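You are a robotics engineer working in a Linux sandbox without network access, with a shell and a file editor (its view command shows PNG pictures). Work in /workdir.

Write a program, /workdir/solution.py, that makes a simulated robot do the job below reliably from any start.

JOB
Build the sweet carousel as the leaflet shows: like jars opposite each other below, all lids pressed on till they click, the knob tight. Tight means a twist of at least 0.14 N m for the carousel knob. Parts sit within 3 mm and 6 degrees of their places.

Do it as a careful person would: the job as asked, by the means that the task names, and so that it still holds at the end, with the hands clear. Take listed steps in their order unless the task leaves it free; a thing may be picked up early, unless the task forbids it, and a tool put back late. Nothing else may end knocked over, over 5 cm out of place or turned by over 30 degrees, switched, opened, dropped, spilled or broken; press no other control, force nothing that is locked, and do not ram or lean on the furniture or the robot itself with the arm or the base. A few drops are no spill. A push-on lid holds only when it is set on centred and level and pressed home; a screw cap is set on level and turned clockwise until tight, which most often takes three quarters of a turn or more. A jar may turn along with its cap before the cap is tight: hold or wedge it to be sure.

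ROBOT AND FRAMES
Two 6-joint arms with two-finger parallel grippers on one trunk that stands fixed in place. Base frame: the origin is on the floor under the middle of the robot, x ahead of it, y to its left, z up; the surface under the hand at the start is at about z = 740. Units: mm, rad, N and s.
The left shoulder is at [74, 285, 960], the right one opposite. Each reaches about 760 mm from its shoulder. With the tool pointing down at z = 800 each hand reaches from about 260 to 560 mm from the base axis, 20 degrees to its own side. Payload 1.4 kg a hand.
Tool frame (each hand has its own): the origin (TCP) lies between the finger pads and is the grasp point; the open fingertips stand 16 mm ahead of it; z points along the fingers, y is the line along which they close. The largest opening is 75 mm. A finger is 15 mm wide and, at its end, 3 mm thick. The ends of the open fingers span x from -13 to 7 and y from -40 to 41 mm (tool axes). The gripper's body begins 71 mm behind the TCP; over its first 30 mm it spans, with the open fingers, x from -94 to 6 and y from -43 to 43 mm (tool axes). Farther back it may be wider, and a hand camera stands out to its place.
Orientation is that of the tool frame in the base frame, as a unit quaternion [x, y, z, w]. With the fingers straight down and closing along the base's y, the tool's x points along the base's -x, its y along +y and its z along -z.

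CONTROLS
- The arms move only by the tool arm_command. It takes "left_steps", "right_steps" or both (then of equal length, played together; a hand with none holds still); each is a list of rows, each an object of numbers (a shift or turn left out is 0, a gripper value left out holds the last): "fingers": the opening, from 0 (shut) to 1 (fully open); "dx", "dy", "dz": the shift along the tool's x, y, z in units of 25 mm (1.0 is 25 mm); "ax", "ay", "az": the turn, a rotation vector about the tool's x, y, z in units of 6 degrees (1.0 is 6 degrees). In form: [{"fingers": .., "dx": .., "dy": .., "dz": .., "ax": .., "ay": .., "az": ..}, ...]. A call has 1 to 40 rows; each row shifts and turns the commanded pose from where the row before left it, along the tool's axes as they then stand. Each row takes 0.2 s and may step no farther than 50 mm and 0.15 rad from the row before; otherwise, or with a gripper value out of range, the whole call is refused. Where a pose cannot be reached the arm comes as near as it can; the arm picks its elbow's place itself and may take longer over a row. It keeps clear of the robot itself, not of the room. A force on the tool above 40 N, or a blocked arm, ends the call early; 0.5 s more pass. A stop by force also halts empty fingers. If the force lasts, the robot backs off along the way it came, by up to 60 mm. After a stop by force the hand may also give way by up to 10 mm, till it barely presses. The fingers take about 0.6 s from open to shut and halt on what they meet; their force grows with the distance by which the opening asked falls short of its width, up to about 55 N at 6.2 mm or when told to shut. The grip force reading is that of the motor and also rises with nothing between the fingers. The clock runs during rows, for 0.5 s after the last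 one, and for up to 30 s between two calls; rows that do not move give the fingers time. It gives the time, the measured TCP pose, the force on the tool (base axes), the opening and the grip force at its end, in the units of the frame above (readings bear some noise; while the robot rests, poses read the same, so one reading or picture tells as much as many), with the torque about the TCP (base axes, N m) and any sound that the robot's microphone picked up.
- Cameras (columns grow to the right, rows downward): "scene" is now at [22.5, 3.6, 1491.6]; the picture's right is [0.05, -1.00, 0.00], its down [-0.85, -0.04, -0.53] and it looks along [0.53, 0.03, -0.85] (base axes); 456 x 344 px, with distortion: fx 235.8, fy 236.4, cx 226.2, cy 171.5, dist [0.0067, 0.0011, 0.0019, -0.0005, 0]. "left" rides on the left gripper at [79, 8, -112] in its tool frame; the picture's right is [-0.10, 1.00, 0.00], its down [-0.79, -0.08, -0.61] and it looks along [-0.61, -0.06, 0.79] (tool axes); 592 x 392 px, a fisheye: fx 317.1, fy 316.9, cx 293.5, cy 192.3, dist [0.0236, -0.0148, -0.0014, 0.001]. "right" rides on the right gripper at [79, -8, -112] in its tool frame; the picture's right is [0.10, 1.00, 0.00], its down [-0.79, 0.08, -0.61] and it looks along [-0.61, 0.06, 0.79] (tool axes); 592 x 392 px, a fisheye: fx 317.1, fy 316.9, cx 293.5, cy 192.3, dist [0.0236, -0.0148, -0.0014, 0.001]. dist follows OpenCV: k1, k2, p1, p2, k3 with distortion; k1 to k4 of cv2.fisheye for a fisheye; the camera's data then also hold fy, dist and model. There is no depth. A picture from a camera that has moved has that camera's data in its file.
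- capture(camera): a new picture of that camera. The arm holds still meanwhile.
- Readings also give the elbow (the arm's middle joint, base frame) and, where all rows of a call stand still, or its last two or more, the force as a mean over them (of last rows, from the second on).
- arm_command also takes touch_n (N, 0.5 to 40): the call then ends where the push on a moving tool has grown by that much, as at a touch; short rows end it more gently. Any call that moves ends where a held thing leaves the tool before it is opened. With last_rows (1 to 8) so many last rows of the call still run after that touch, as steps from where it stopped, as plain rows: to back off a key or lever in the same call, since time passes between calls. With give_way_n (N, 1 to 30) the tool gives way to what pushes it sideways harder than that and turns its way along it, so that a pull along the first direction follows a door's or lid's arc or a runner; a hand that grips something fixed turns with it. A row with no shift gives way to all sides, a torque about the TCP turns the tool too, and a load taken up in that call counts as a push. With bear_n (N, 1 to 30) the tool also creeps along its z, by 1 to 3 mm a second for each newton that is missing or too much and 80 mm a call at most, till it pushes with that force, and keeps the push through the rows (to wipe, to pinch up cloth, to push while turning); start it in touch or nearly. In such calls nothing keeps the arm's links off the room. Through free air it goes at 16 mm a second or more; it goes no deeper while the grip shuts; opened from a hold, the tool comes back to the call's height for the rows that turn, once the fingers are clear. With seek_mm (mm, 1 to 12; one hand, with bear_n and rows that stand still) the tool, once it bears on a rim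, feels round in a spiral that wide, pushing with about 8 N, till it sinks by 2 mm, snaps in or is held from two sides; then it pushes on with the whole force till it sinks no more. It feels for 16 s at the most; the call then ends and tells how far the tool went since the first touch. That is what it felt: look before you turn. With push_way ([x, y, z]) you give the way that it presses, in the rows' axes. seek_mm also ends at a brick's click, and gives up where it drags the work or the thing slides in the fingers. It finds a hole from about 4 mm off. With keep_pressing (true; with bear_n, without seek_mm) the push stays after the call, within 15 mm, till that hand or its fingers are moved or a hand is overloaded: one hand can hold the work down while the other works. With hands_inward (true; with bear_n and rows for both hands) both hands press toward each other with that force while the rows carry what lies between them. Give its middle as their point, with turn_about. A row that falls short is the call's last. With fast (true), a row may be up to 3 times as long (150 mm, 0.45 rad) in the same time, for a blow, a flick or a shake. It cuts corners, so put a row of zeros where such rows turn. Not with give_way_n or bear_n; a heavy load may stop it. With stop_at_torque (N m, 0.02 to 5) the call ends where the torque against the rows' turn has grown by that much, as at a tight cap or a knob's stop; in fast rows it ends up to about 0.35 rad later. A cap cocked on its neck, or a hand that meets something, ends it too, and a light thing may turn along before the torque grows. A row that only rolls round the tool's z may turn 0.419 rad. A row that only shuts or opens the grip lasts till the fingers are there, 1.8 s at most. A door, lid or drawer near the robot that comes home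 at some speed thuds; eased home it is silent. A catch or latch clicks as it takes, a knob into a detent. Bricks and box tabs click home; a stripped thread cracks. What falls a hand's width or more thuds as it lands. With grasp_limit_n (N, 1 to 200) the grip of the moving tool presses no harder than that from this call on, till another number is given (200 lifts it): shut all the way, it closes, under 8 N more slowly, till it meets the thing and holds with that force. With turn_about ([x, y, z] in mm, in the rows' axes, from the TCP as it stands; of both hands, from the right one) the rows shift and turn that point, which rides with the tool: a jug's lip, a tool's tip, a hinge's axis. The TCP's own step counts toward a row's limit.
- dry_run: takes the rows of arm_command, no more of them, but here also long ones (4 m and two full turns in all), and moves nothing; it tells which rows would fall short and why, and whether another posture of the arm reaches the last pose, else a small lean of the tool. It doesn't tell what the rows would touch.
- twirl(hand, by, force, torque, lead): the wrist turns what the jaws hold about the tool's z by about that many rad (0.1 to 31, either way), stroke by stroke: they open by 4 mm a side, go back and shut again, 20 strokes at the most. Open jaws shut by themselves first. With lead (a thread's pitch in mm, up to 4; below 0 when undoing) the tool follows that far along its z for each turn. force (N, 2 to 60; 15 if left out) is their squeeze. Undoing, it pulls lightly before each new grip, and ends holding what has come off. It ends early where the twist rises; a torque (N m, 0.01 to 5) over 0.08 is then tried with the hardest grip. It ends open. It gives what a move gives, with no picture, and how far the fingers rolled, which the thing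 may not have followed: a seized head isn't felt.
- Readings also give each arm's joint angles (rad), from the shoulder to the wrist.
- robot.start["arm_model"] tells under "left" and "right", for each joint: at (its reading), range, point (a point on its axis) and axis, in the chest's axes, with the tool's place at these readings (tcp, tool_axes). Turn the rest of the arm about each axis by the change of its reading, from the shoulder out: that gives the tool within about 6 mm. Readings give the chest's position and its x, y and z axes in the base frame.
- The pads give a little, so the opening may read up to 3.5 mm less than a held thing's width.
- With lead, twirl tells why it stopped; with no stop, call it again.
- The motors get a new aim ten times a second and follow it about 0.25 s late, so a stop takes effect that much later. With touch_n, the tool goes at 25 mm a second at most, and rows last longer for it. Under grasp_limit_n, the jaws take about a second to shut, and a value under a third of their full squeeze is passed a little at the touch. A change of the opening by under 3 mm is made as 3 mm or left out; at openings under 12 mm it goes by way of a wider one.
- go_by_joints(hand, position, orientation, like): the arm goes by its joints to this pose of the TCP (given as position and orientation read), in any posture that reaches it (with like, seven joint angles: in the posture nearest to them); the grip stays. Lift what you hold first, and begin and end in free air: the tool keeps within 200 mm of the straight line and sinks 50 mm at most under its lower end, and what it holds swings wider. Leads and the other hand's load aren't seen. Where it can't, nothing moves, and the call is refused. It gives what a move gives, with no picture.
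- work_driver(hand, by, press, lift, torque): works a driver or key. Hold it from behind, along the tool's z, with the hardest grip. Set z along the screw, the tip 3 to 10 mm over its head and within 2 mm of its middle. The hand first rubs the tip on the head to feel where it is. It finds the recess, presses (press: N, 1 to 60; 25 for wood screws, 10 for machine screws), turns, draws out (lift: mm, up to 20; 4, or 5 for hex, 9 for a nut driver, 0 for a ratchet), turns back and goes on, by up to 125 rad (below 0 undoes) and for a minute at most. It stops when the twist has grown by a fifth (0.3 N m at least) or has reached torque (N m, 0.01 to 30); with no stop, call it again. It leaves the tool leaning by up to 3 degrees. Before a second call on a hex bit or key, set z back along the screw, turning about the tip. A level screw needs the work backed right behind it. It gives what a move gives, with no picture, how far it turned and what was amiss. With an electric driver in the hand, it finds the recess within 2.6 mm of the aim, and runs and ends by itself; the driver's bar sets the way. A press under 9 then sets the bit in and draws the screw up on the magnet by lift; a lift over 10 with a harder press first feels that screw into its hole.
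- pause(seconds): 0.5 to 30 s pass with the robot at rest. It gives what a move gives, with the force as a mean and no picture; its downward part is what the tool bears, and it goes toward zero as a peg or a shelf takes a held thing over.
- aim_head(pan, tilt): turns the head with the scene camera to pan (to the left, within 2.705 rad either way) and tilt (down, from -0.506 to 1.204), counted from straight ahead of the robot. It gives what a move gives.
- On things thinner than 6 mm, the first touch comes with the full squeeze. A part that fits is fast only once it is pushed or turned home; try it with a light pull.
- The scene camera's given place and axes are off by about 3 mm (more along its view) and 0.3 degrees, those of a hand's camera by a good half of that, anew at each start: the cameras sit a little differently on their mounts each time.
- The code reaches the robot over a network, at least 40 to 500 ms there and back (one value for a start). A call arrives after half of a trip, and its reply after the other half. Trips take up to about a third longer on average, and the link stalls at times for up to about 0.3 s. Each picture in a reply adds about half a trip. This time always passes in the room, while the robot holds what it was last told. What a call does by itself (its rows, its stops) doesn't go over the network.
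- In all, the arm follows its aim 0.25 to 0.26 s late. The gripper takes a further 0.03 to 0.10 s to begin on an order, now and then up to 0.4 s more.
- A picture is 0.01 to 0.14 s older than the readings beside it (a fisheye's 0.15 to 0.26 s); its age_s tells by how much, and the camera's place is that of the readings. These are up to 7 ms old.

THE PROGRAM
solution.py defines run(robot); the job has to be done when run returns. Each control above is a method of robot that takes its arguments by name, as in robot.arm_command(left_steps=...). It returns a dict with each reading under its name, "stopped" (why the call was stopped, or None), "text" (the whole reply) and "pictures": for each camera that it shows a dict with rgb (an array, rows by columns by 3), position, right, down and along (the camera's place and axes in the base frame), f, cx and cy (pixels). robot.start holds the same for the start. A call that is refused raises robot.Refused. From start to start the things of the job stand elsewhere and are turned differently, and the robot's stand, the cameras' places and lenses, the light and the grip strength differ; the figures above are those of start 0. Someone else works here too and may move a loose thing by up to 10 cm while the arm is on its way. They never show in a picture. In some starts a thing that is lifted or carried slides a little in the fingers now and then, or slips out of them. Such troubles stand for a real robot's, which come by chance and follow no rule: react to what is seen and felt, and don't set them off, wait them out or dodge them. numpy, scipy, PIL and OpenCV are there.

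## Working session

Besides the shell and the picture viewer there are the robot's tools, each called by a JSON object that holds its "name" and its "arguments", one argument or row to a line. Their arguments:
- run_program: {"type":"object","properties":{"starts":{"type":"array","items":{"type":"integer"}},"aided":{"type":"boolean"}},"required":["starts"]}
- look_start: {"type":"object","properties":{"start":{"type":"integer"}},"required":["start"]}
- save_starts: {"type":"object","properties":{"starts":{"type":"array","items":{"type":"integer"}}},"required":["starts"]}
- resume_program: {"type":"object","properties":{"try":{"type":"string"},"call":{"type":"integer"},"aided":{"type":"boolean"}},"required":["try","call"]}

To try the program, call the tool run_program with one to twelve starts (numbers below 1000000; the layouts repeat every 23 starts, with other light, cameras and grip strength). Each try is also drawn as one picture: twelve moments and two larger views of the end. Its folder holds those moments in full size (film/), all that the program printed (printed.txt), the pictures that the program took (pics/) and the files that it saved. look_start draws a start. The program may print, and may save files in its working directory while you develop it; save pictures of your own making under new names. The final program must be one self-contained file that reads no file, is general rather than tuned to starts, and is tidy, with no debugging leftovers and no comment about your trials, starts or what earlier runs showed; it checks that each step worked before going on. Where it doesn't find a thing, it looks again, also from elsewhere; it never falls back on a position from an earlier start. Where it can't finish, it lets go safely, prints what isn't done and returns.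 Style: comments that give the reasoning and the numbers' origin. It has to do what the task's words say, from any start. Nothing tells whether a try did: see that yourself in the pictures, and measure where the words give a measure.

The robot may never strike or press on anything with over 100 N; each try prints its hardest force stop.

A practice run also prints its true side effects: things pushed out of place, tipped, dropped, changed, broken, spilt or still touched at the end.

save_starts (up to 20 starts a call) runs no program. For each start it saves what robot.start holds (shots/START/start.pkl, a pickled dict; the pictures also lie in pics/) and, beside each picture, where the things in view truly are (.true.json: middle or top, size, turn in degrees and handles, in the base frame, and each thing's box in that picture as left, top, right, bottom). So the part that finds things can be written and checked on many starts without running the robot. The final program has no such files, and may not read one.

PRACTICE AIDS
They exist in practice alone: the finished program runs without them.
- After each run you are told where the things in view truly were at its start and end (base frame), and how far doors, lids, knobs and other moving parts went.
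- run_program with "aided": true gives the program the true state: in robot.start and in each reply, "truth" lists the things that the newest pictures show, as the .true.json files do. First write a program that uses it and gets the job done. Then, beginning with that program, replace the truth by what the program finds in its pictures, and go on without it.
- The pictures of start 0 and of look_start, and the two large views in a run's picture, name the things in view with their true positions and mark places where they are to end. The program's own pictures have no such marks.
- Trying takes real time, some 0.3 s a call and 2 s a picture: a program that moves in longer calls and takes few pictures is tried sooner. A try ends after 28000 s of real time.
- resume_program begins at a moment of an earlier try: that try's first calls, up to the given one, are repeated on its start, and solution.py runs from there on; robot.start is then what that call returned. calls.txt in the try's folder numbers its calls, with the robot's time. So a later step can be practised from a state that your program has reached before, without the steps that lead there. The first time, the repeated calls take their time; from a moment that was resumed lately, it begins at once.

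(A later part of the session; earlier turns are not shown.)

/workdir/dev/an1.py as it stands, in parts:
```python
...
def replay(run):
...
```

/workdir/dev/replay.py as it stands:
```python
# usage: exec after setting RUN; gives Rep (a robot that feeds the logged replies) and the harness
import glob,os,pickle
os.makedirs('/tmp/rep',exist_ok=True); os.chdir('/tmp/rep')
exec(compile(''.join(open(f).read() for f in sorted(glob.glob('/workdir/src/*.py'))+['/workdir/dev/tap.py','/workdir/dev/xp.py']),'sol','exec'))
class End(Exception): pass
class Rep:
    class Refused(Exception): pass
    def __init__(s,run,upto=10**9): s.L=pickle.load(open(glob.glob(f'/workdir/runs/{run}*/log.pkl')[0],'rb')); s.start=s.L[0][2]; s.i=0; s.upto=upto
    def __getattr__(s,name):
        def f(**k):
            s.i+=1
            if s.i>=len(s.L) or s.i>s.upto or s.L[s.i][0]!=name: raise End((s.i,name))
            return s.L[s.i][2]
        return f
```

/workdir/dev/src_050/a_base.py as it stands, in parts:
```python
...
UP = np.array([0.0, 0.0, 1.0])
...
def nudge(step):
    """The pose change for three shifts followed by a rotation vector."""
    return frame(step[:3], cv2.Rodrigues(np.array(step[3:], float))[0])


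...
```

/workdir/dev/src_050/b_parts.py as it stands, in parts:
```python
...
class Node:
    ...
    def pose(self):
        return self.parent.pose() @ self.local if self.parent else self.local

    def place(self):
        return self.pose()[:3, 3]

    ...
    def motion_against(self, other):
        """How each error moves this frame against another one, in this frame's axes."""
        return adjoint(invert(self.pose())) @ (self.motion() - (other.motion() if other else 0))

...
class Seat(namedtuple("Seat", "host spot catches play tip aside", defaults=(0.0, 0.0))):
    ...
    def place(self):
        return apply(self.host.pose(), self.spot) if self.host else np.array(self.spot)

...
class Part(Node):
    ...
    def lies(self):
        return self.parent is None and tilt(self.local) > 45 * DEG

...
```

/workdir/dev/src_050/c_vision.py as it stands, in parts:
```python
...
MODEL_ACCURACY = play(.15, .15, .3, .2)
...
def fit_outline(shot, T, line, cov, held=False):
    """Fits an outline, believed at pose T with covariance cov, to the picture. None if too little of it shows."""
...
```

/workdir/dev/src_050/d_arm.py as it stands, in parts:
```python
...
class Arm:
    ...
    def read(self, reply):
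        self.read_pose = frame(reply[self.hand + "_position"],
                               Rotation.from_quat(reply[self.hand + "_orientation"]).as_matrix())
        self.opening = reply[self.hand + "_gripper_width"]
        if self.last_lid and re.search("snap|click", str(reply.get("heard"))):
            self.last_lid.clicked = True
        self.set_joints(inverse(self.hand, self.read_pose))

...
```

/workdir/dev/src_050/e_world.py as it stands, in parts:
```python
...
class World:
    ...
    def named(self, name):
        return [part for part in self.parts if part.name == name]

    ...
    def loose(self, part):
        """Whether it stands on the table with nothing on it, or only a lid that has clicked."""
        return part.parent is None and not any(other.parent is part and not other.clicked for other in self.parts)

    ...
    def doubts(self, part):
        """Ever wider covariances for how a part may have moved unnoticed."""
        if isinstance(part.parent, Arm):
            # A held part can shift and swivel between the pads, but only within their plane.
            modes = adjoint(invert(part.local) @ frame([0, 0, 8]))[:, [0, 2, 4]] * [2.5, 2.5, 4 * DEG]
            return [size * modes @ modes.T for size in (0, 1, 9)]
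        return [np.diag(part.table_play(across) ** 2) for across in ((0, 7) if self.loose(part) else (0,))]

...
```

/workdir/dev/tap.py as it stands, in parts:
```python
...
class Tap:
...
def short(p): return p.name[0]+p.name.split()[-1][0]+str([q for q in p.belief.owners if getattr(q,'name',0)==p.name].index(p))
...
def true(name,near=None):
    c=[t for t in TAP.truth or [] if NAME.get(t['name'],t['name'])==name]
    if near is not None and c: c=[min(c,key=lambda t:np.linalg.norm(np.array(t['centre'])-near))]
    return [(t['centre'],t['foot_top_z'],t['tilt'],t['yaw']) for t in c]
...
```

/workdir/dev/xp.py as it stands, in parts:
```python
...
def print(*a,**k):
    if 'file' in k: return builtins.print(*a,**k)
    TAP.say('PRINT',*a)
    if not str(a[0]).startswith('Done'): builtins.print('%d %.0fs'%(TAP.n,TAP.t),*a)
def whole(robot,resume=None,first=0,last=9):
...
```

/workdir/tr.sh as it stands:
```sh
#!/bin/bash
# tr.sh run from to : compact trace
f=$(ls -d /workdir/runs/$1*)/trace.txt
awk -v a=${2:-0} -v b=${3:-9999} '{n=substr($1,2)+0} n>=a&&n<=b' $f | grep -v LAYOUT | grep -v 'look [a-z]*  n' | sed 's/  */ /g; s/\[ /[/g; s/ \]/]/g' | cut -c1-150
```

```bash
cd /workdir && cat src/c_vision.py
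```

```text
# ---------------------------------------------------------------- pictures

# No single picture of a part is trusted beyond the accuracy of the part's model.
MODEL_ACCURACY = play(.15, .15, .3, .2)


def camera_frame(picture):
    u, _, v = np.linalg.svd(np.array([picture["right"], picture["down"], picture["along"]], float).T)
    return frame(picture["position"], u @ v)


class Shot:
    """One picture with its lens. blocked marks the pixels that the camera's own gripper covers."""

    def __init__(self, picture, camera):
        self.camera = camera
        self.image = np.asarray(picture["rgb"], np.float32)
        self.focal = np.array([picture["f"], picture.get("fy", picture["f"])])
        self.centre = np.array([picture["cx"], picture["cy"]])
        self.lens = np.r_[picture.get("dist", ()), np.zeros(5)]
        self.fisheye = picture.get("model") == "fisheye"
        self.size = np.array(self.image.shape[1::-1])
        self.blocked = np.zeros(self.image.shape[:2], np.uint8)
        self.accuracy = MODEL_ACCURACY
        smooth = cv2.GaussianBlur(self.image, (0, 0), 1.3 if self.fisheye else .8)
        self.slopes = [cv2.Sobel(smooth, cv2.CV_32F, 1 - i, i) / 8 for i in (0, 1)]

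    def pixels(self, X):
        """Pixels of points given in the camera's frame (OpenCV's two lens models)."""
        k = self.lens
        if self.fisheye:
            r = np.hypot(X[..., 0], X[..., 1]) + 1e-9
            t = np.arctan2(r, X[..., 2])
            flat = X[..., :2] * (t * np.polyval([k[3], k[2], k[1], k[0], 1], t * t) / r)[..., None]
        else:
            x, y = (X[..., i] / np.maximum(X[..., 2], 1e-3) for i in (0, 1))
            r2 = x * x + y * y
            grow = np.polyval([k[4], k[1], k[0], 1], r2)
            flat = np.stack([x * grow + 2 * k[2] * x * y + k[3] * (r2 + 2 * x * x),
                             y * grow + 2 * k[3] * x * y + k[2] * (r2 + 2 * y * y)], -1)
        return flat * self.focal + self.centre

    def project(self, points):
        return self.pixels(apply(invert(self.camera.pose()), points))

    def overlooks(self, places):
        """Whether it looks down on these places by over 20 degrees. A flatter view confuses height with distance."""
        eye = self.camera.place()
        return eye[2] - TABLE > np.tan(20 * DEG) * apart(places, eye)

    def shows(self, uv, fingers_too=True):
        inside = ((uv > 3) & (uv < self.size - 4)).all(-1)
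        u, v = np.moveaxis(np.clip(uv, 0, self.size - 1).astype(int), -1, 0)
        return inside & (self.blocked[v, u] < (1 if fingers_too else 2))

    @staticmethod
    def sample(image, uv):
        flat = np.pad(uv.reshape(-1, 2), ((0, -(uv.size // 2) % 256), (0, 0))).astype(np.float32).reshape(-1, 256, 2)
        values = cv2.remap(image, flat, None, cv2.INTER_CUBIC, borderMode=cv2.BORDER_REPLICATE)
        return values.reshape(-1, 3)[:uv.size // 2].reshape(*uv.shape[:-1], 3)

    def trace(self, T, line):
        """For an outline at pose T: its pixels, their outward normals, the length of edge (px) that each stands for,
        and how each pixel moves (2x6) with the part's six errors."""
        to_camera = invert(self.camera.pose()) @ T
        X = apply(to_camera, line.points)
        uv = self.pixels(X)
        rate = np.stack([self.pixels(X + .1 * axis) - uv for axis in to_camera[:3, :3].T], -1) / .1
        tangent, outward = (np.einsum("nij,nj->ni", rate, v) for v in (line.along, line.outward))
        normal = unit(tangent[:, ::-1] * [1, -1])
        normal *= np.sign((normal * outward).sum(1))[:, None]
        rate = np.concatenate([rate, np.cross(line.points[:, None], rate)], -1)
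        return np.where(X[:, 2:] > 20, uv, -99), normal, np.linalg.norm(tangent, axis=1) * line.length, rate

    def edge_strength(self, uv, normal, mix):
        """From -1 to 1: how well the picture's slope at each pixel suits an edge with this normal."""
        across = -sum(self.sample(self.slopes[i], uv) * normal[..., i:i + 1] for i in (0, 1))
        # Slopes of 10 grey levels a pixel are clear edges; an edge of unknown sign counts for less.
        return np.where(mix.any(-1), np.tanh((across * mix).sum(-1) / 10), np.tanh(abs(across).mean(-1) / 10) - .3)

    def edge_offsets(self, uv, normal, mix, reach):
        """How far along its normal each edge point truly lies (px, to a tenth or so), and the contrast there."""
        steps = np.arange(-reach - 1, reach + 1.01, .5)
        across = uv[:, None] + steps[:, None] * normal[:, None]
        tangent = (normal[:, ::-1] * [1, -1])[:, None]
        profile = sum(self.sample(self.image, across + k * tangent) for k in (-1, 0, 1)) / 3
        fall = profile[:, :-4] + profile[:, 1:-3] - profile[:, 3:-1] - profile[:, 4:]
        fall = np.where(mix.any(1)[:, None], (fall * mix[:, None]).sum(2), abs(fall).mean(2))
        steps = steps[2:-2]
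        peak = (fall[:, 1:-1] >= fall[:, :-2]) & (fall[:, 1:-1] > fall[:, 2:])
        i = 1 + np.argmax(np.where(peak, fall[:, 1:-1], -1) * np.exp(-(steps[1:-1] / reach) ** 2), 1)
        rows = np.arange(len(i))
        a, b, c = (fall[rows, i + k] for k in (-1, 0, 1))
        return steps[i] + np.clip(.25 * (a - c) / np.minimum(a - 2 * b + c, -1e-3), -.5, .5), b * peak[rows, i - 1]


def hidden(eye, points, parts, balls):
    """Which points are hidden from the eye by these parts, these balls (x, y, z, radius) or the robot's plate."""
    distance = np.linalg.norm(points - eye, axis=1)[:, None]
    ways = (points - eye) / distance
    along = ways @ (balls[:, :3] - eye).T
    miss = ((balls[:, :3] - eye) ** 2).sum(1) - along ** 2
    covered = ((miss < balls[:, 3] ** 2) & (along > 0) & (along < distance)).any(1)
    crossing = eye + ways * (PLATE[2] - eye[2]) / (ways[:, 2:] + 1e-9)
    on_plate = (crossing[:, 0] < PLATE[0] + 6) & (abs(crossing[:, 1]) < PLATE[1] + 6)
    covered |= on_plate & (eye[2] > PLATE[2]) & (points[:, 2] < PLATE[2])
    for part, T, margin in parts:
        e, d = (eye - T[:3, 3]) @ T[:3, :3], ways @ T[:3, :3] + 1e-9
        radius, bottom, top = (np.array(part.kind.solids) + [margin, -margin, margin]).T
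        a, b = (d[:, :2] ** 2).sum(1)[:, None], (d[:, :2] @ e[:2])[:, None]
        root = b * b - a * (e[:2] @ e[:2] - radius ** 2)
        half = np.sqrt(np.maximum(root, 0))
        caps = np.sort([(bottom - e[2]) / d[:, 2:], (top - e[2]) / d[:, 2:]], 0)
        enter, leave = np.maximum((-b - half) / a, caps[0]), np.minimum((half - b) / a, caps[1])
        covered |= ((root > 0) & (enter < leave) & (leave > 0) & (enter < distance - 3)).any(1)
    return covered


# step: the part's six errors; share: the part of the visible outline that was found; length: of that outline (px).
Sighting = namedtuple("Sighting", "step information pull share length surprise")


def fit_outline(shot, T, line, cov, held=False):
    """Fits an outline, believed at pose T with covariance cov, to the picture. None if too little of it shows."""

    def solve(information, pull):
        return cov @ np.linalg.solve(np.eye(6) + information @ cov, pull)

    uv, normal, length, rate = shot.trace(T, line)
    shows = shot.shows(uv, not held)
    if shows.sum() < 10 or length[shows].sum() < 16:
        return None

    # First the outline is tried on a grid of poses, up to three standard deviations along each way in which its
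    # errors move it across itself. The grid is 1.5 px fine, or coarser if that would take over 4000 poses.
    some = np.flatnonzero(shows)[::1 + shows.sum() // 70]
    variances, ways = np.linalg.eigh(cov)
    root = ways * np.sqrt(np.maximum(variances, 0))
    _, sizes, modes = np.linalg.svd(np.einsum("ni,nij->nj", normal[some], rate[some]) @ root / np.sqrt(len(some)))
    grids = (np.floor(3 * sizes / fine) for fine in 1.5 * 1.2 ** np.arange(60))
    counts = next(n for n in grids if (2 * n + 1).prod() < 4000)
    tries = np.stack(np.meshgrid(*(np.arange(-n, n + 1) * 3 / (n + .5) for n in counts)), -1).reshape(-1, 6)
    odds = (tries ** 2).sum(1)
    steps = tries[odds < 13] @ modes @ root.T
    tried = uv[some] + np.einsum("nij,hj->hni", rate[some], steps)
    score = (shot.edge_strength(tried, normal[some], line.mix[some]) * shot.shows(tried, not held)).mean(1)
    step = steps[np.argmax(score - .012 * odds[odds < 13])]

    # Then each edge point looks for its edge, in ever narrower strips, and the pose follows by least squares.
    for reach in (6, 4, 3, 2, 2) if shot.fisheye else (3, 2, 2):
        uv, normal, length, rate = shot.trace(T @ nudge(step), line)
        shows = shot.shows(uv, not held)
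        if shows.sum() < 10:
            return None
        offset, contrast = shot.edge_offsets(uv[shows], normal[shows], line.mix[shows], reach)
        rows = np.einsum("ni,nij->nj", normal[shows], rate[shows])
        signed = line.mix[shows].any(1)
        # Points scatter by about 0.4 px, and those nearer than 3 px to each other share their noise.
        weight = (np.clip(contrast / 30, 0, 1) ** 2 * np.minimum(length[shows] / 3, 1) * np.where(signed, 1, .4)
                  / (1 + (offset / (reach / 3)) ** 2) ** 2 / .4 ** 2)
        # Blur and sharpening make a whole outline look up to 0.2 px too wide or narrow; that is averaged out.
        weights = np.diag(weight) - np.outer(weight, weight) / (weight.sum() + 1 / .2 ** 2)
        information, pull = rows.T @ weights @ rows, rows.T @ weights @ (offset + rows @ step)
        damping = np.linalg.inv(np.eye(6) + information * shot.accuracy ** 2)
        information, pull = damping @ information, damping @ pull
        step = solve(information, pull)
    counted = length[shows] * np.where(signed, 1, .3)
    found = (abs(offset) < 1) & (contrast > 10)
    surprise = step @ (pull - information @ step)
    return Sighting(step, information, pull, counted[found].sum() / counted.sum(), counted.sum(), surprise)


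def tinted(colours, tint):
    """Which of these colours (relative to the table top's) suit a kind's tint."""
    hue, saturation, value = cv2.cvtColor(np.float32(np.maximum(colours, 0))[None], cv2.COLOR_RGB2HSV)[0].T
    first, last, least, darkest, brightest = tint
    # Kinds without a colour of their own must be nearly grey.
    right = ((hue - first) % 360 <= last - first) & (saturation > least) if least else saturation < .33
    return right & (value > darkest) & (value < brightest)


def candidates(shot, kind, places, table_colour, toppled):
    """Poses at these places on the table in which the picture shows a kind's colour and outline, with their scores."""
    eye = shot.camera.place()
    out, up = (0, 1.8 * kind.grip[0]) if toppled else kind.patch
    uv = shot.project(places + out * ray(bearing(eye - places)) + up * UP)
    places = places[shot.shows(uv) & tinted(shot.sample(shot.image, uv) / table_colour, kind.tint)]
    if not len(places):
        return []
    # The parts are round, so one outline, turned toward the camera, does for all places. One that has fallen over
    # needs an outline for each way in which it may point.
    stances = [frame(R=turn(2, angle * DEG)) @ tipped(kind, kind.toppled[0] * DEG)
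               for angle in range(0, 360, 15)] if toppled else [np.eye(4)]
    turns = Rotation.from_rotvec(np.outer(bearing(eye - places), UP)).as_matrix()
    scores = np.zeros((len(places), len(stances)))
    for i, T in enumerate(stances):
        line = moved(outline(kind.edges, apply(invert(T), [np.median(apart(places, eye)), 0, eye[2] - TABLE])), T)
        some = np.flatnonzero(toppled | (line.edge < 3) & line.mix.any(1))
        some = some[::1 + len(some) // 40]
        if len(some) >= 6:
            uv, ahead, outside = (
                shot.project(places[:, None] + np.einsum("gij,nj->gni", turns, (line.points + by)[some]))
                for by in (0, .2 * line.along, .2 * line.outward))
            normal = unit((ahead - uv)[..., ::-1] * [1, -1])
            normal *= np.sign((normal * (outside - uv)).sum(-1))[..., None]
            scores[:, i] = (shot.edge_strength(uv, normal, line.mix[some]) * shot.shows(uv)).mean(1)
    best = []
    while len(best) < kind.count + 6 and scores.max() > .3:
        g, i = np.unravel_index(scores.argmax(), scores.shape)
        best.append((scores[g, i], places[g], frame(places[g], turns[g]) @ stances[i]))
        scores[apart(places, places[g]) < 1.5 * kind.radius + 5] = 0
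    return best


def prism(side_view, half_width):
    return np.array([(x, y, z) for x, z in side_view for y in (-half_width, half_width)], float)


# Two like easels stand behind the parts, one showing the leaflet and one its back. As measured in pictures: the corners
# at the fold, the board's top and the base's end; the edges between them; and the board and the pair of ribs as bodies.
EASEL = prism([(-110, 0), (39, 262), (79, 0)], 210)
EASEL_EDGES = ((0, 1), (2, 3), (4, 5), (0, 2), (1, 3), (0, 4), (1, 5))
EASEL_BODIES = prism([(-110, 0), (39, 262), (42, 260), (-107, 0)], 210), prism([(-110, 0), (5, 202), (68, 0)], 125)


def find_easels(shot, middle):
    """The poses near this place in which an easel's outline is brighter just inside than just outside."""
    # Closing the picture wipes out the leaflet's drawings.
    light = np.log(cv2.morphologyEx(shot.image, cv2.MORPH_CLOSE, np.ones((7, 7))) + 10)
    centre = EASEL.mean(0)
    edges = np.vstack([np.linspace(EASEL[i], EASEL[j], 8)[1:-1] for i, j in EASEL_EDGES]) - centre

    def best(places, angle, band):
        inside, outside = (
            shot.sample(light, shot.project(places[:, None] + (centre + size * edges) @ turn(2, angle).T)).min(2)
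            for size in (1 - band, 1 + band))
        costs = np.tanh((outside - inside) / .3).mean(1)
        return costs.min(), places[costs.argmin()], angle

    def refined(cost, place, angle):
        for step, band in ((5, .05), (2, .03)):
            near = grid(place, 5 * step, step)
            cost, place, angle = cheapest(best(near, angle + k * step / 3 * DEG, band) for k in range(-2, 3))
        return cost, place, angle

    def one_by_one(places, facings):
        for facing in bearing(middle) + np.array(facings):
            cost, place, angle = cheapest(refined(*best(places, facing + off * DEG, .08)) for off in range(-45, 46, 5))
            # About half of the edges show against something darker; chance makes up a fifth at the most.
            if cost < -.25:
                yield cost, frame(place, turn(2, angle))
                places = places[apart(places, place) > 400]

    # They stand beyond the parts; nearer to the robot, only glare on the table looks like them.
    table = grid(middle, 700, 15)
    table = table[shot.shows(shot.project(table)) & (np.hypot(table[:, 0], table[:, 1]) > 620)]
    # An easel's back can pass for the other's front, so both orders are tried.
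    tries = [list(one_by_one(table, facings)) for facings in ((0, np.pi), (np.pi, 0))]
    return [T for _, T in min(tries, key=lambda found: sum(cost for cost, _ in found))]


def grid(middle, radius, step):
    """Places on the table within a circle."""
    steps = np.arange(-radius, radius, step)
    places = np.stack(np.meshgrid(steps + middle[0], steps + middle[1], [TABLE]), -1).reshape(-1, 3)
    return places[apart(places, middle) < radius]
```

```bash
cd /workdir && cat dev/xp.py | cut -c1-240; sed -n 1,80p dev/tap.py | cut -c1-220
```

```text
def fmt(x):
    if isinstance(x,Part): return short(x)+str(x.place().round().astype(int))
    if isinstance(x,Arm): return x.hand
    if isinstance(x,Seat): return 'seat'+str(x.place().round().astype(int))
    if isinstance(x,float): return '%.0f'%(x/DEG)
    return str(x)[:20]
def logged(cls,name,after=None):
    f=getattr(cls,name)
    def g(s,*a,**k):
        if not after: TAP.say(name,*map(fmt,a))
        try: return f(s,*a,**k)
        finally:
            if after: TAP.say('  '+name,*after(s,*a))
    setattr(cls,name,g)
for n in ('bring','turn_tier','press','hand_on','start_thread'): logged(Job,n)
logged(World,'lose'); logged(Job,'stand_up'); logged(Job,'lay_down')
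logged(Job,'reach',lambda s,arm,part,g:(arm.hand,'miss',(g()-arm.pose())[:3,3]@turn(2,heading_of(arm.pose())),'hd %.0f'%(wrap(heading_of(g())-bearing(part.place()-shoulder(arm.hand)))/DEG),'down %.0f'%(180-tilt(g())/DEG),'q3 %.2f'%arm.q[2],
_cen=World.centred
def centred(s,p,seat):
    TAP.say('  in',(p.place()-seat.place())@turn(2,heading_of(p.parent.pose()))); _cen(s,p,seat)
World.centred=centred
def tru(p):
    t=true(p.name,p.place()+p.kind.solids[-1][2]/2*UP)
    if not t: return ''
    d=apply(p.pose(),[0,0,p.kind.solids[-1][2]/2])-t[0][0]
    return 'err%s t%s'%(d,t[0][2]) if np.linalg.norm(d)<25 else ''
logged(Job,'inspect',lambda s,arm,seat,_:(arm.held.place()-seat.place(),'sd %.2f'%(s.spread(arm.held,seat.host) if seat.host else 0),'tilt %.1f'%(tilt(arm.held.pose())/DEG),tru(arm.held),tru(seat.host) if seat.host else ''))
logged(Job,'lower',lambda s,arm,seat:(arm.held.place()-seat.place(),'hd %.0f'%(wrap(heading_of(arm.pose())-bearing(seat.place()-shoulder(arm.hand)))/DEG),'q3 %.2f'%arm.q[2]))
_settle=Part.settle
def settle(p,slack=0):
    if sys._getframe(1).f_code.co_name=='confirm': TAP.say('  fitted',short(p),p.local[:3,3]-p.seat.spot,'tilt %.1f'%(tilt(p.local)/DEG),'share %.2f'%p.sighting.share,tru(p))
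    _settle(p,slack)
Part.settle=settle
_spin=Part.spin_by
def spin_by(p,a,d):
    if p.parent: TAP.say('  spin',short(p),'%.0f'%(a/DEG))
    _spin(p,a,d)
Part.spin_by=spin_by
_follow=Arm.follow
def follow(a,poses,opening=None,free=True,push=0.0,rest=1):
    r=_follow(a,poses,opening,free,push,rest); c=sys._getframe(1).f_code.co_name
    if c=='lower': TAP.say('  wiggle',(a.pose()[:3,3]-poses[-1][:3,3])@turn(2,heading_of(a.pose())))
    if c=='turn_tier' or c=='press' and np.max(push)>5: TAP.say('  push %.0f'%np.ravel(push)[-1],a.pose()[:3,3]-poses[-1][:3,3],np.array(r[a.hand+'_force']))
    if c=='screw' and not free: TAP.say('  stroke %.2f'%r[a.hand+'_moment'][2],a.pose()[:3,3]-poses[-1][:3,3],'z %.1f'%TAP.job.world.named('knob')[0].local[2,3])
    return r
Arm.follow=follow
import builtins
def print(*a,**k):
    if 'file' in k: return builtins.print(*a,**k)
    TAP.say('PRINT',*a)
    if not str(a[0]).startswith('Done'): builtins.print('%d %.0fs'%(TAP.n,TAP.t),*a)
def whole(robot,resume=None,first=0,last=9):
    job=TAP.job=restore(resume) if resume else Job(robot); steps=list(enumerate(job.steps()))[first:last]
    try:
        if not resume:
            job.survey(); TAP.say('LAYOUT',[(p.name,p.place()[:2].round().tolist()) for p in job.world.parts]); checkpoint(job,'0')
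        for i,st in steps:
            job.persist(job.steps()[:i+1]); print('Done',st[0]); checkpoint(job,str(i+1))
    except (Trouble,robot.Refused) as t: print('GIVING UP',t)
    job.finish(); print('end')


# ======== development harness
import pickle, io, os, time, traceback, sys
np.set_printoptions(suppress=True,precision=1,linewidth=220)
NAME={"small jar lid":"blue lid","carousel knob":"knob",'carousel foot':'foot','nylon washer':'washer','large carousel tier':'large tier','small carousel tier':'small tier','lemon drop jar':'lemon jar','grape drop jar':'
class Tap:
    def __init__(s,r): s.r=r; s.start=r.start; s.Refused=r.Refused; s.LOG=[('start',None,r.start)]; s.n=0; s.truth=r.start.get('truth'); s.t=0; s.f=open('trace.txt','w')
    def say(s,*a): print(f'[{s.n} {s.t:.0f}s]',*a,file=s.f,flush=True)
    def __getattr__(s,name):
        def f(**k):
            r=getattr(s.r,name)(**k); s.n+=1; s.LOG.append((name,k,r)); s.t=r.get('time',s.t)
            if r.get('truth'): s.truth=r['truth']
            for l in r['text'].split('\n'):
                if name!='capture' and l and ('out of reach' in l or not l.startswith(('left','right','chest','head','time','stops so far'))): s.say('  TEXT',l[:400])
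            return r
        return f
class Pk(pickle.Pickler):
    def persistent_id(s,o):
        if isinstance(o,Tap): return 'tap'
        if isinstance(o,type) and globals().get(o.__name__) is o and o.__module__==Tap.__module__: return o.__name__
        if isinstance(o,Kind): return (['kind:'+n for n in KINDS if KINDS[n] is o]+['kinx:'+n for n in UPTURNED if UPTURNED[n] is o])[0]
class Upk(pickle.Unpickler):
    def persistent_load(s,i): return TAP if i=='tap' else KINDS[i[5:]] if i.startswith('kind:') else UPTURNED[i[5:]] if i.startswith('kinx:') else globals()[i]
def checkpoint(b,tag):
    with open(f'ck_{tag}.pkl','wb') as f: Pk(f).dump((TAP.n,b))
    TAP.say('CHECKPOINT',tag)
def restore(path):
    n,b=Upk(open(path,'rb')).load(); TAP.n=n; return b
def short(p): return p.name[0]+p.name.split()[-1][0]+str([q for q in p.belief.owners if getattr(q,'name',0)==p.name].index(p))
_look=World.look
def look(s,camera):
    before={p:p.place() for p in s.parts}
    shot=_look(s,camera); im=cv2.resize(shot.image[...,::-1].astype(np.uint8),None,fx=1.5,fy=1.5,interpolation=cv2.INTER_CUBIC)
    for p,line in s.outlines(shot,[p for p in s.parts if p.sighting and not p.lost]).items():
        uv=shot.trace(p.pose(),line)[0]
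        for u in uv[shot.shows(uv,p.parent is not shot.camera.parent)]: cv2.circle(im,tuple(np.round(((u+.5)*1.5-.5)*16).astype(int).tolist()),10,(255,255,0) if p.sighting.share else (0,0,255),-1,cv2.LINE_AA,4)
    cv2.imwrite(f'o{TAP.n:03d}.jpg',im if camera=='scene' else im[::-1,::-1])
    def jump(p): return 999 if p not in before else np.linalg.norm(p.place()-before[p])
    TAP.say('  look',camera,' '.join('%s:%.1f/%d'%(short(p),p.sighting.share,p.sighting.surprise)+('*%d'%jump(p) if jump(p)>5 else '')+'!'*int(p.lost) for p in s.parts if p.sighting and (p.sighting.share<.6 or p.sighting
    return shot
World.look=look
def true(name,near=None):
    c=[t for t in TAP.truth or [] if NAME.get(t['name'],t['name'])==name]
    if near is not None and c: c=[min(c,key=lambda t:np.linalg.norm(np.array(t['centre'])-near))]
    return [(t['centre'],t['foot_top_z'],t['tilt'],t['yaw']) for t in c]
def run(robot):
    global TAP
    TAP=Tap(robot)
    try: main(TAP)
    except Exception: traceback.print_exc(file=sys.stdout); traceback.print_exc(file=TAP.f)
    finally: pickle.dump(TAP.LOG,open('log.pkl','wb')); TAP.f.close()
```

```bash
cd /workdir && cat > dev/r72.py <<'EOF'
exec(open('/workdir/dev/replay.py').read())
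rep=Rep('050_start72',120); TAP=Tap(rep)
_l=World.look
def look2(s,cam):
    shot=_l(s,cam)
    for p in s.named('sleeve'):
        if p.sighting and not p.lost:
            ff=s.named('foot')[0]
            m=p.motion_against(ff)[:2]; C=m@s.belief.cov@m.T
            m=p.motion_against(shot.camera)[:2]; D=m@s.belief.cov@m.T
            builtins.print(TAP.n,cam,p.place(),'foot',ff.place(),'sd',np.sqrt(np.linalg.eigvalsh(C)),np.sqrt(np.linalg.eigvalsh(D)),'share %.2f len %.0f sur %.1f'%(p.sighting.share,p.sighting.length,p.sighting.surprise),'eye',shot.camera.place())
    return shot
World.look=look2
try: whole(TAP)
except End as e: builtins.print(e)
builtins.print([(t['name'],t['centre']) for t in rep.L[0][2]['truth'] if 'foot' in t['name'] or 'sleeve' in t['name']])
EOF
time python dev/r72.py
```

```text
8 left [ 632.7 -196.2  740. ] foot [512.1  95.3 740. ] sd [1.1 1.8] [0.5 1.7] share 0.66 len 57 sur 0.0 eye [292.1 127.  980.6]
22 left [676.3  76.5 740. ] foot [511.8  95.3 740. ] sd [0.6 0.8] [0.4 0.9] share 0.85 len 107 sur 0.0 eye [347.   88.4 967.6]
24 left [677.4  76.5 740. ] foot [511.8  95.4 740. ] sd [0.4 0.6] [0.3 0.6] share 0.92 len 130 sur 1.9 eye [542. 308. 899.]
26 left [677.5  76.7 740. ] foot [511.8  95.4 740. ] sd [0.4 0.6] [0.2 0.5] share 0.93 len 33 sur 0.1 eye [220.9 129.8 854.4]
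28 left [677.5  76.7 740. ] foot [511.8  95.4 740. ] sd [0.4 0.6] [0.2 0.5] share 0.95 len 22 sur 0.0 eye [216.3 131.6 795.1]
33 left [677.4  76.6 740. ] foot [511.7  95.4 740. ] sd [0.4 0.6] [0.3 0.6] share 0.99 len 77 sur 0.1 eye [ 383.2  162.3 1017.3]
35 left [677.5  76.6 740. ] foot [511.7  95.4 740. ] sd [0.4 0.6] [0.2 0.6] share 0.98 len 88 sur 0.1 eye [384.1 162.2 994.8]
36 scene [677.4  76.7 740. ] foot [511.8  95.4 740. ] sd [0.4 0.5] [0.3 0.5] share 0.85 len 26 sur 0.0 eye [  21.8   -5.6 1493.1]
43 left [677.5  76.7 740. ] foot [511.8  95.5 740. ] sd [0.6 0.7] [0.2 0.5] share 0.77 len 102 sur 0.2 eye [342.6 181.9 923. ]
45 left [677.4  76.6 740. ] foot [511.8  95.4 740. ] sd [0.5 0.6] [0.2 0.4] share 0.00 len 91 sur 4.1 eye [290.7  77.5 934.4]
70 left [676.9  76.6 740. ] foot [511.2  95.2 740. ] sd [0.6 0.7] [0.2 0.5] share 0.86 len 18 sur 0.2 eye [344.4 178.6 854.9]
72 left [676.8  76.6 740. ] foot [511.4  95.3 740. ] sd [0.6 0.7] [0.2 0.4] share 0.84 len 78 sur 0.8 eye [288.6  78.2 952.5]
75 right [677.1  76.5 740. ] foot [511.4  95.5 740. ] sd [0.5 0.7] [0.3 0.4] share 0.68 len 36 sur 0.7 eye [ 401.3 -269.   894.5]
77 right [677.1  76.5 740. ] foot [511.3  95.5 740. ] sd [0.4 0.7] [0.3 0.4] share 0.75 len 41 sur 0.2 eye [ 466.1 -261.8  874.3]
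82 right [677.1  76.5 740. ] foot [511.3  95.5 740. ] sd [0.4 0.6] [0.2 0.4] share 0.55 len 71 sur 0.4 eye [378.9 -53.3 911.6]
84 right [677.1  76.5 740. ] foot [511.3  95.5 740. ] sd [0.4 0.6] [0.2 0.3] share 0.66 len 19 sur 0.2 eye [375.9 -53.1 886.7]
90 right [677.1  76.6 740. ] foot [511.5  95.6 740. ] sd [0.4 0.6] [0.2 0.3] share 0.63 len 17 sur 0.0 eye [345.6 -77.2 917.7]
92 right [677.2  76.5 740. ] foot [511.5  95.5 740. ] sd [0.4 0.6] [0.2 0.3] share 0.71 len 34 sur 0.1 eye [ 382.4 -185.8  880. ]
94 right [677.3  76.5 740. ] foot [511.5  95.5 740. ] sd [0.3 0.6] [0.2 0.3] share 0.70 len 48 sur 0.6 eye [ 462.2 -168.3  861.4]
99 right [676.4  87.8 740. ] foot [511.5  95.6 740. ] sd [0.7 6. ] [0.4 6. ] share 0.88 len 20 sur 2.7 eye [326.8  82.1 896.2]
111 right [676.6  88.  740. ] foot [511.8  95.8 740. ] sd [0.7 5.9] [0.4 5.9] share 0.62 len 14 sur 0.0 eye [287.2  73.9 904.1]
114 left [668.7  87.8 740. ] foot [511.8  95.8 740. ] sd [0.6 0.7] [0.3 0.7] share 0.69 len 57 sur 1.8 eye [514.  292.6 842.9]
116 left [669.1  87.8 740. ] foot [511.8  95.9 740. ] sd [0.5 0.7] [0.2 0.7] share 0.56 len 79 sur 0.7 eye [572.4 213.3 820.6]
120 287s Trying again, as the fingers closed to 0 mm on the sleeve.
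(121, 'arm_command')
[('carousel foot', [510.0, 93.0, 850.0]), ('spindle sleeve', [676.0, 73.0, 777.0])]
real	0m43.394s
user	0m46.152s
sys	0m1.282s
```

```bash
cd /workdir && nproc && ls -d runs/04[6-9]* runs/05* | wc -l; for r in runs/048_* runs/050_*; do echo "$r $(grep -E ' look ' $r/trace.txt | grep -oE '^\[[0-9]+|[a-z]{2}[0-9]:[0-9.]+/[0-9]+\*[0-9]+' | awk '/^\[/{c=$0;next} !/\*999/{printf "%s %s; ", c, $0}' )"; done | cut -c1-700
```

```text
2
28
runs/048_start58 [6 wl3:0.7/2*10; [14 ss0:0.6/0*215; [23 ss0:0.9/0*609; [57 wl3:0.7/10*22; [62 wl3:1.0/9*21; [182 gj0:0.9/3*5; [207 lj0:0.9/0*98; 
runs/048_start59 [24 ff0:0.9/0*89; 
runs/048_start61 [218 ss0:0.6/1*7; [221 ss0:0.9/0*8; [254 mj2:1.0/0*63; [451 mj2:0.9/0*15; 
runs/048_start62 [43 wl1:0.8/0*70; 
runs/048_start63 [129 gj1:1.0/0*46; 
runs/048_start64 [8 mj1:1.0/18*39; 
runs/048_start65 [58 st0:1.0/0*53; [290 ss0:1.0/1*8; [296 ss0:0.5/4*14; [306 ss0:0.7/6*17; 
runs/048_start66 [6 wl3:0.7/5*5; [108 wl3:0.6/2*10; [160 wl3:0.5/10*6; 
runs/048_start67 [129 lj0:1.0/0*7; [129 lj1:1.0/0*8; [131 gj1:1.0/0*61; 
runs/048_start68 [26 st0:0.9/0*58; 
runs/048_start69 
runs/048_start70 
runs/050_start71 [106 ss0:0.9/0*5; 
runs/050_start72 [22 ss0:0.9/0*276; [99 ss0:0.9/2*11; [114 ss0:0.7/1*7; [124 ss0:0.8/0*95; [131 ss0:0.7/1*7; [133 mj2:0.7/0*35; [133 kk0:1.0/0*25; [133 ss0:1.0/0*102; [135 kk0:0.6/2*10; [138 mj2:0.9/0*35; [138 kk0:0.9/0*30; 
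runs/050_start73 
runs/050_start74 
runs/050_start75 [300 kk0:0.9/0*5; 
runs/050_start76 [19 st0:1.0/0*68; [103 gj1:1.0/4*5; [240 gj1:0.7/0*6; [240 lj0:0.7/0*5; [240 lj1:0.9/0*5; [240 wl1:0.8/0*5; [240 wl3:0.8/0*5; 
runs/050_start77 [211 st0:0.9/0*53; 
runs/050_start78 [94 gj0:0.9/0*76; 
runs/050_start79 [157 gj0:1.0/0*5; [157 gj1:1.0/0*6; [166 lj0:0.9/0*48; [166 mj2:0.0/0*76; [168 lj0:0.0/1*26; [172 lj0:0.9/0*22; [177 mj2:1.0/0*35; 
runs/050_start80 [599 bl0:1.0/0*5; [599 mj0:1.0/0*5; 
runs/050_start81 [228 wl1:0.9/0*83; 
runs/050_start82 [65 lj0:1.0/4*6; [349 kk0:1.0/0*23; 
```

```bash
cd /workdir && cat > dev/alt.py <<'EOF'
# logs, for each match of a loose part, both hypotheses with their errors against the truth
import sys
exec(open('/workdir/dev/replay.py').read())
World.look=_look
_m=World.match
OUT=[]
def match(s,shot,part,line):
    if s.loose(part) and not part.lies() and shot.accuracy is MODEL_ACCURACY and not part.origin:
        def err(p,T):
            t=true(p.name,T[:3,3]+p.kind.height/2*UP)
            return (T[:3,3]-t[0][0])[:2] if t else None
        es=[e for e in (err(p,p.pose()) for p in s.parts if p.parent is None and not p.lost) if e is not None and np.hypot(*e)<12]
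        e=err(part,part.pose())
        if es and e is not None:
            off=np.median(es,0); mapping=part.motion_against(shot.camera); rec=[RUN,TAP.n,shot.fisheye,short(part),np.hypot(*(e-off))]
            for doubt in s.doubts(part):
                seen=fit_outline(shot,part.pose(),line,mapping@s.belief.cov@mapping.T+doubt)
                rec+=[seen.share,seen.length,seen.surprise,np.hypot(*(err(part,part.pose()@nudge(seen.step))-off)),np.hypot(*seen.step[:2])] if seen else [np.nan]*5
            OUT.append(rec)
    return _m(s,shot,part,line)
World.match=match
for RUN in sys.argv[1:]:
    OUT=[]; rep=Rep(RUN); TAP=Tap(rep)
    try: whole(TAP)
    except End as e: builtins.print('diverged',e)
    pickle.dump(OUT,open(f'/workdir/v/alt_{RUN}.pkl','wb')); builtins.print(RUN,rep.i,len(rep.L)-1,len(OUT),flush=True)
EOF
mkdir -p /tmp/frozen && rm -rf /tmp/frozen/* ; export OMP_NUM_THREADS=1 OPENBLAS_NUM_THREADS=1
(nohup python dev/alt.py 048_start58 048_start65 048_start66 050_start71 050_start73 050_start75 050_start77 050_start81 > v/alt1.log 2>&1 &) 
(nohup python dev/alt.py 050_start72 048_start61 048_start62 050_start74 050_start76 050_start79 050_start80 050_start82 > v/alt2.log 2>&1 &)
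sleep 5; ./tr.sh 050_start75 545 590 | cut -c1-200
```

```text
[545 1296s] fitted bl2 [-0.5 0.8 -0.4] tilt 0.7 share 1.00 
[545 1296s] turn_tier st0[612 92 889] -64
[548 1314s] look left bl2:0.6/1 n 7
[549 1317s] reach left miss [-1.3 -0.4 -1.5] hd 34 down 56 q3 1.46 err[2.5 -0.7 1.] t0
[551 1322s] push 0 [-0.8 -3.2 -0.1] [2.3 -1.6 -1.5]
[551 1322s] spin st0 300
[554 1326s] spin st0 2
[554 1326s] look left bl1:0.6/0 mj0:0.5/0 wl1:0.0/0 wl3:0.5/1 n 8
[554 1326s] fitted mj1 [-0.9 0. 0.2] tilt 0.4 share 0.99 err[2.3 -1.7 0.3] t0
[554 1326s] press left 30 bl2[561 105 940]
[556 1333s] look left st0:0.6/4 n 8
[556 1333s] fitted bl2 [0.3 0.5 -0.3] tilt 0.7 share 1.00 err[2.9 -2. -0.9] t0
[558 1338s] push 6 [-1.2 1. -3.2] [1.4 -0.1 7.5]
[559 1340s] TEXT heard: snap
[559 1340s] push 17 [-2. 1.3 -5.5] [-0.4 -0.4 17.4]
[560 1342s] push 0 [3.7 -0.4 6.4] [6.8 -3. 2.9]
[562 1343s] spin st0 -1
[562 1343s] look left lt0:0.5/1 lj0:0.7/10 lj1:0.0/0 mj1:0.9/23 wl3:0.0/0 n 9
[564 1347s] look left lt0:0.6/0 lj0:0.0/2 lj1:0.0/0 wl0:0.0/0 wl1:0.0/0 kk0:0.6/1 n 8
[565 1347s] look scene ff0:0.6/0 n 6
[567 1352s] spin st0 -2
[567 1352s] look left wl0:0.0/0 wl3:0.0/0 n 8
[567 1352s] PRINT Trying again, as the mint jar doesn't sit in its place.
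[567 1352s] bring left mj1[561 107 891] 38 seat[560 103 891]
[569 1356s] look left bl1:0.0/0 lj1:0.0/0 wl3:0.0/0 n 7
[570 1358s] reach left miss [-0.5 -0.5 -2.4] hd 0 down 38 q3 1.35 err[1.6 -0.6 1.] t0
[574 1364s] look left lj1:0.0/0 mj0:0.5/0 mj1:0.9/0 wl3:0.0/0 n 5
[574 1364s] inspect [-0.4 2.4 35.8] sd 0.52 tilt 0.3 err[1.2 -1.1 0.3] t0 err[2.4 -1.4 -0.2] t0
[576 1365s] look left lt0:0.5/0 lj0:0.0/2 lj1:0.0/0 mj0:0.0/0 mj1:1.0/0 wl0:0.0/0 wl3:0.0/0 n 4
[576 1365s] inspect [0.2 -0.4 14.] sd 0.44 tilt 0.2 err[1.7 -0.9 0.5] t0 err[2.5 -1.3 -0.2] t0
[577 1367s] in [0.2 0.7 0.4]
[577 1367s] lower [0.1 0.1 0.4] hd 0 q3 1.32
[580 1371s] look left lt0:0.0/1 lj1:0.0/0 wl0:0.0/0 wl3:0.6/0 n 9
[580 1371s] fitted mj1 [0.3 -0.1 0.7] tilt 0.6 share 0.97 err[1. -0.7 0.7] t0
[580 1371s] press left 30 bl2[561 104 939]
[582 1376s] fitted mj1 [0.7 0.3 0.2] tilt 0.2 share 0.98 err[1.6 -1.1 0.4] t0
[584 1381s] push 6 [-1.4 0.9 -2.9] [3.5 -1.1 9.2]
[585 1382s] push 17 [-2. 1.4 -4.1] [-0.3 0.1 18.2]
[586 1384s] push 0 [0.5 -0.5 4.7] [3.5 -0.4 -1.]
[588 1386s] spin st0 1
[588 1386s] look left lt0:0.6/1 lj1:0.0/0 wl0:0.5/0 n 10
[588 1386s] fitted mj1 [-0.9 0.9 0.] tilt 0.9 share 0.93 err[1.6 -0.9 -0.5] t0
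[588 1386s] turn_tier st0[612 92 887] 111
```

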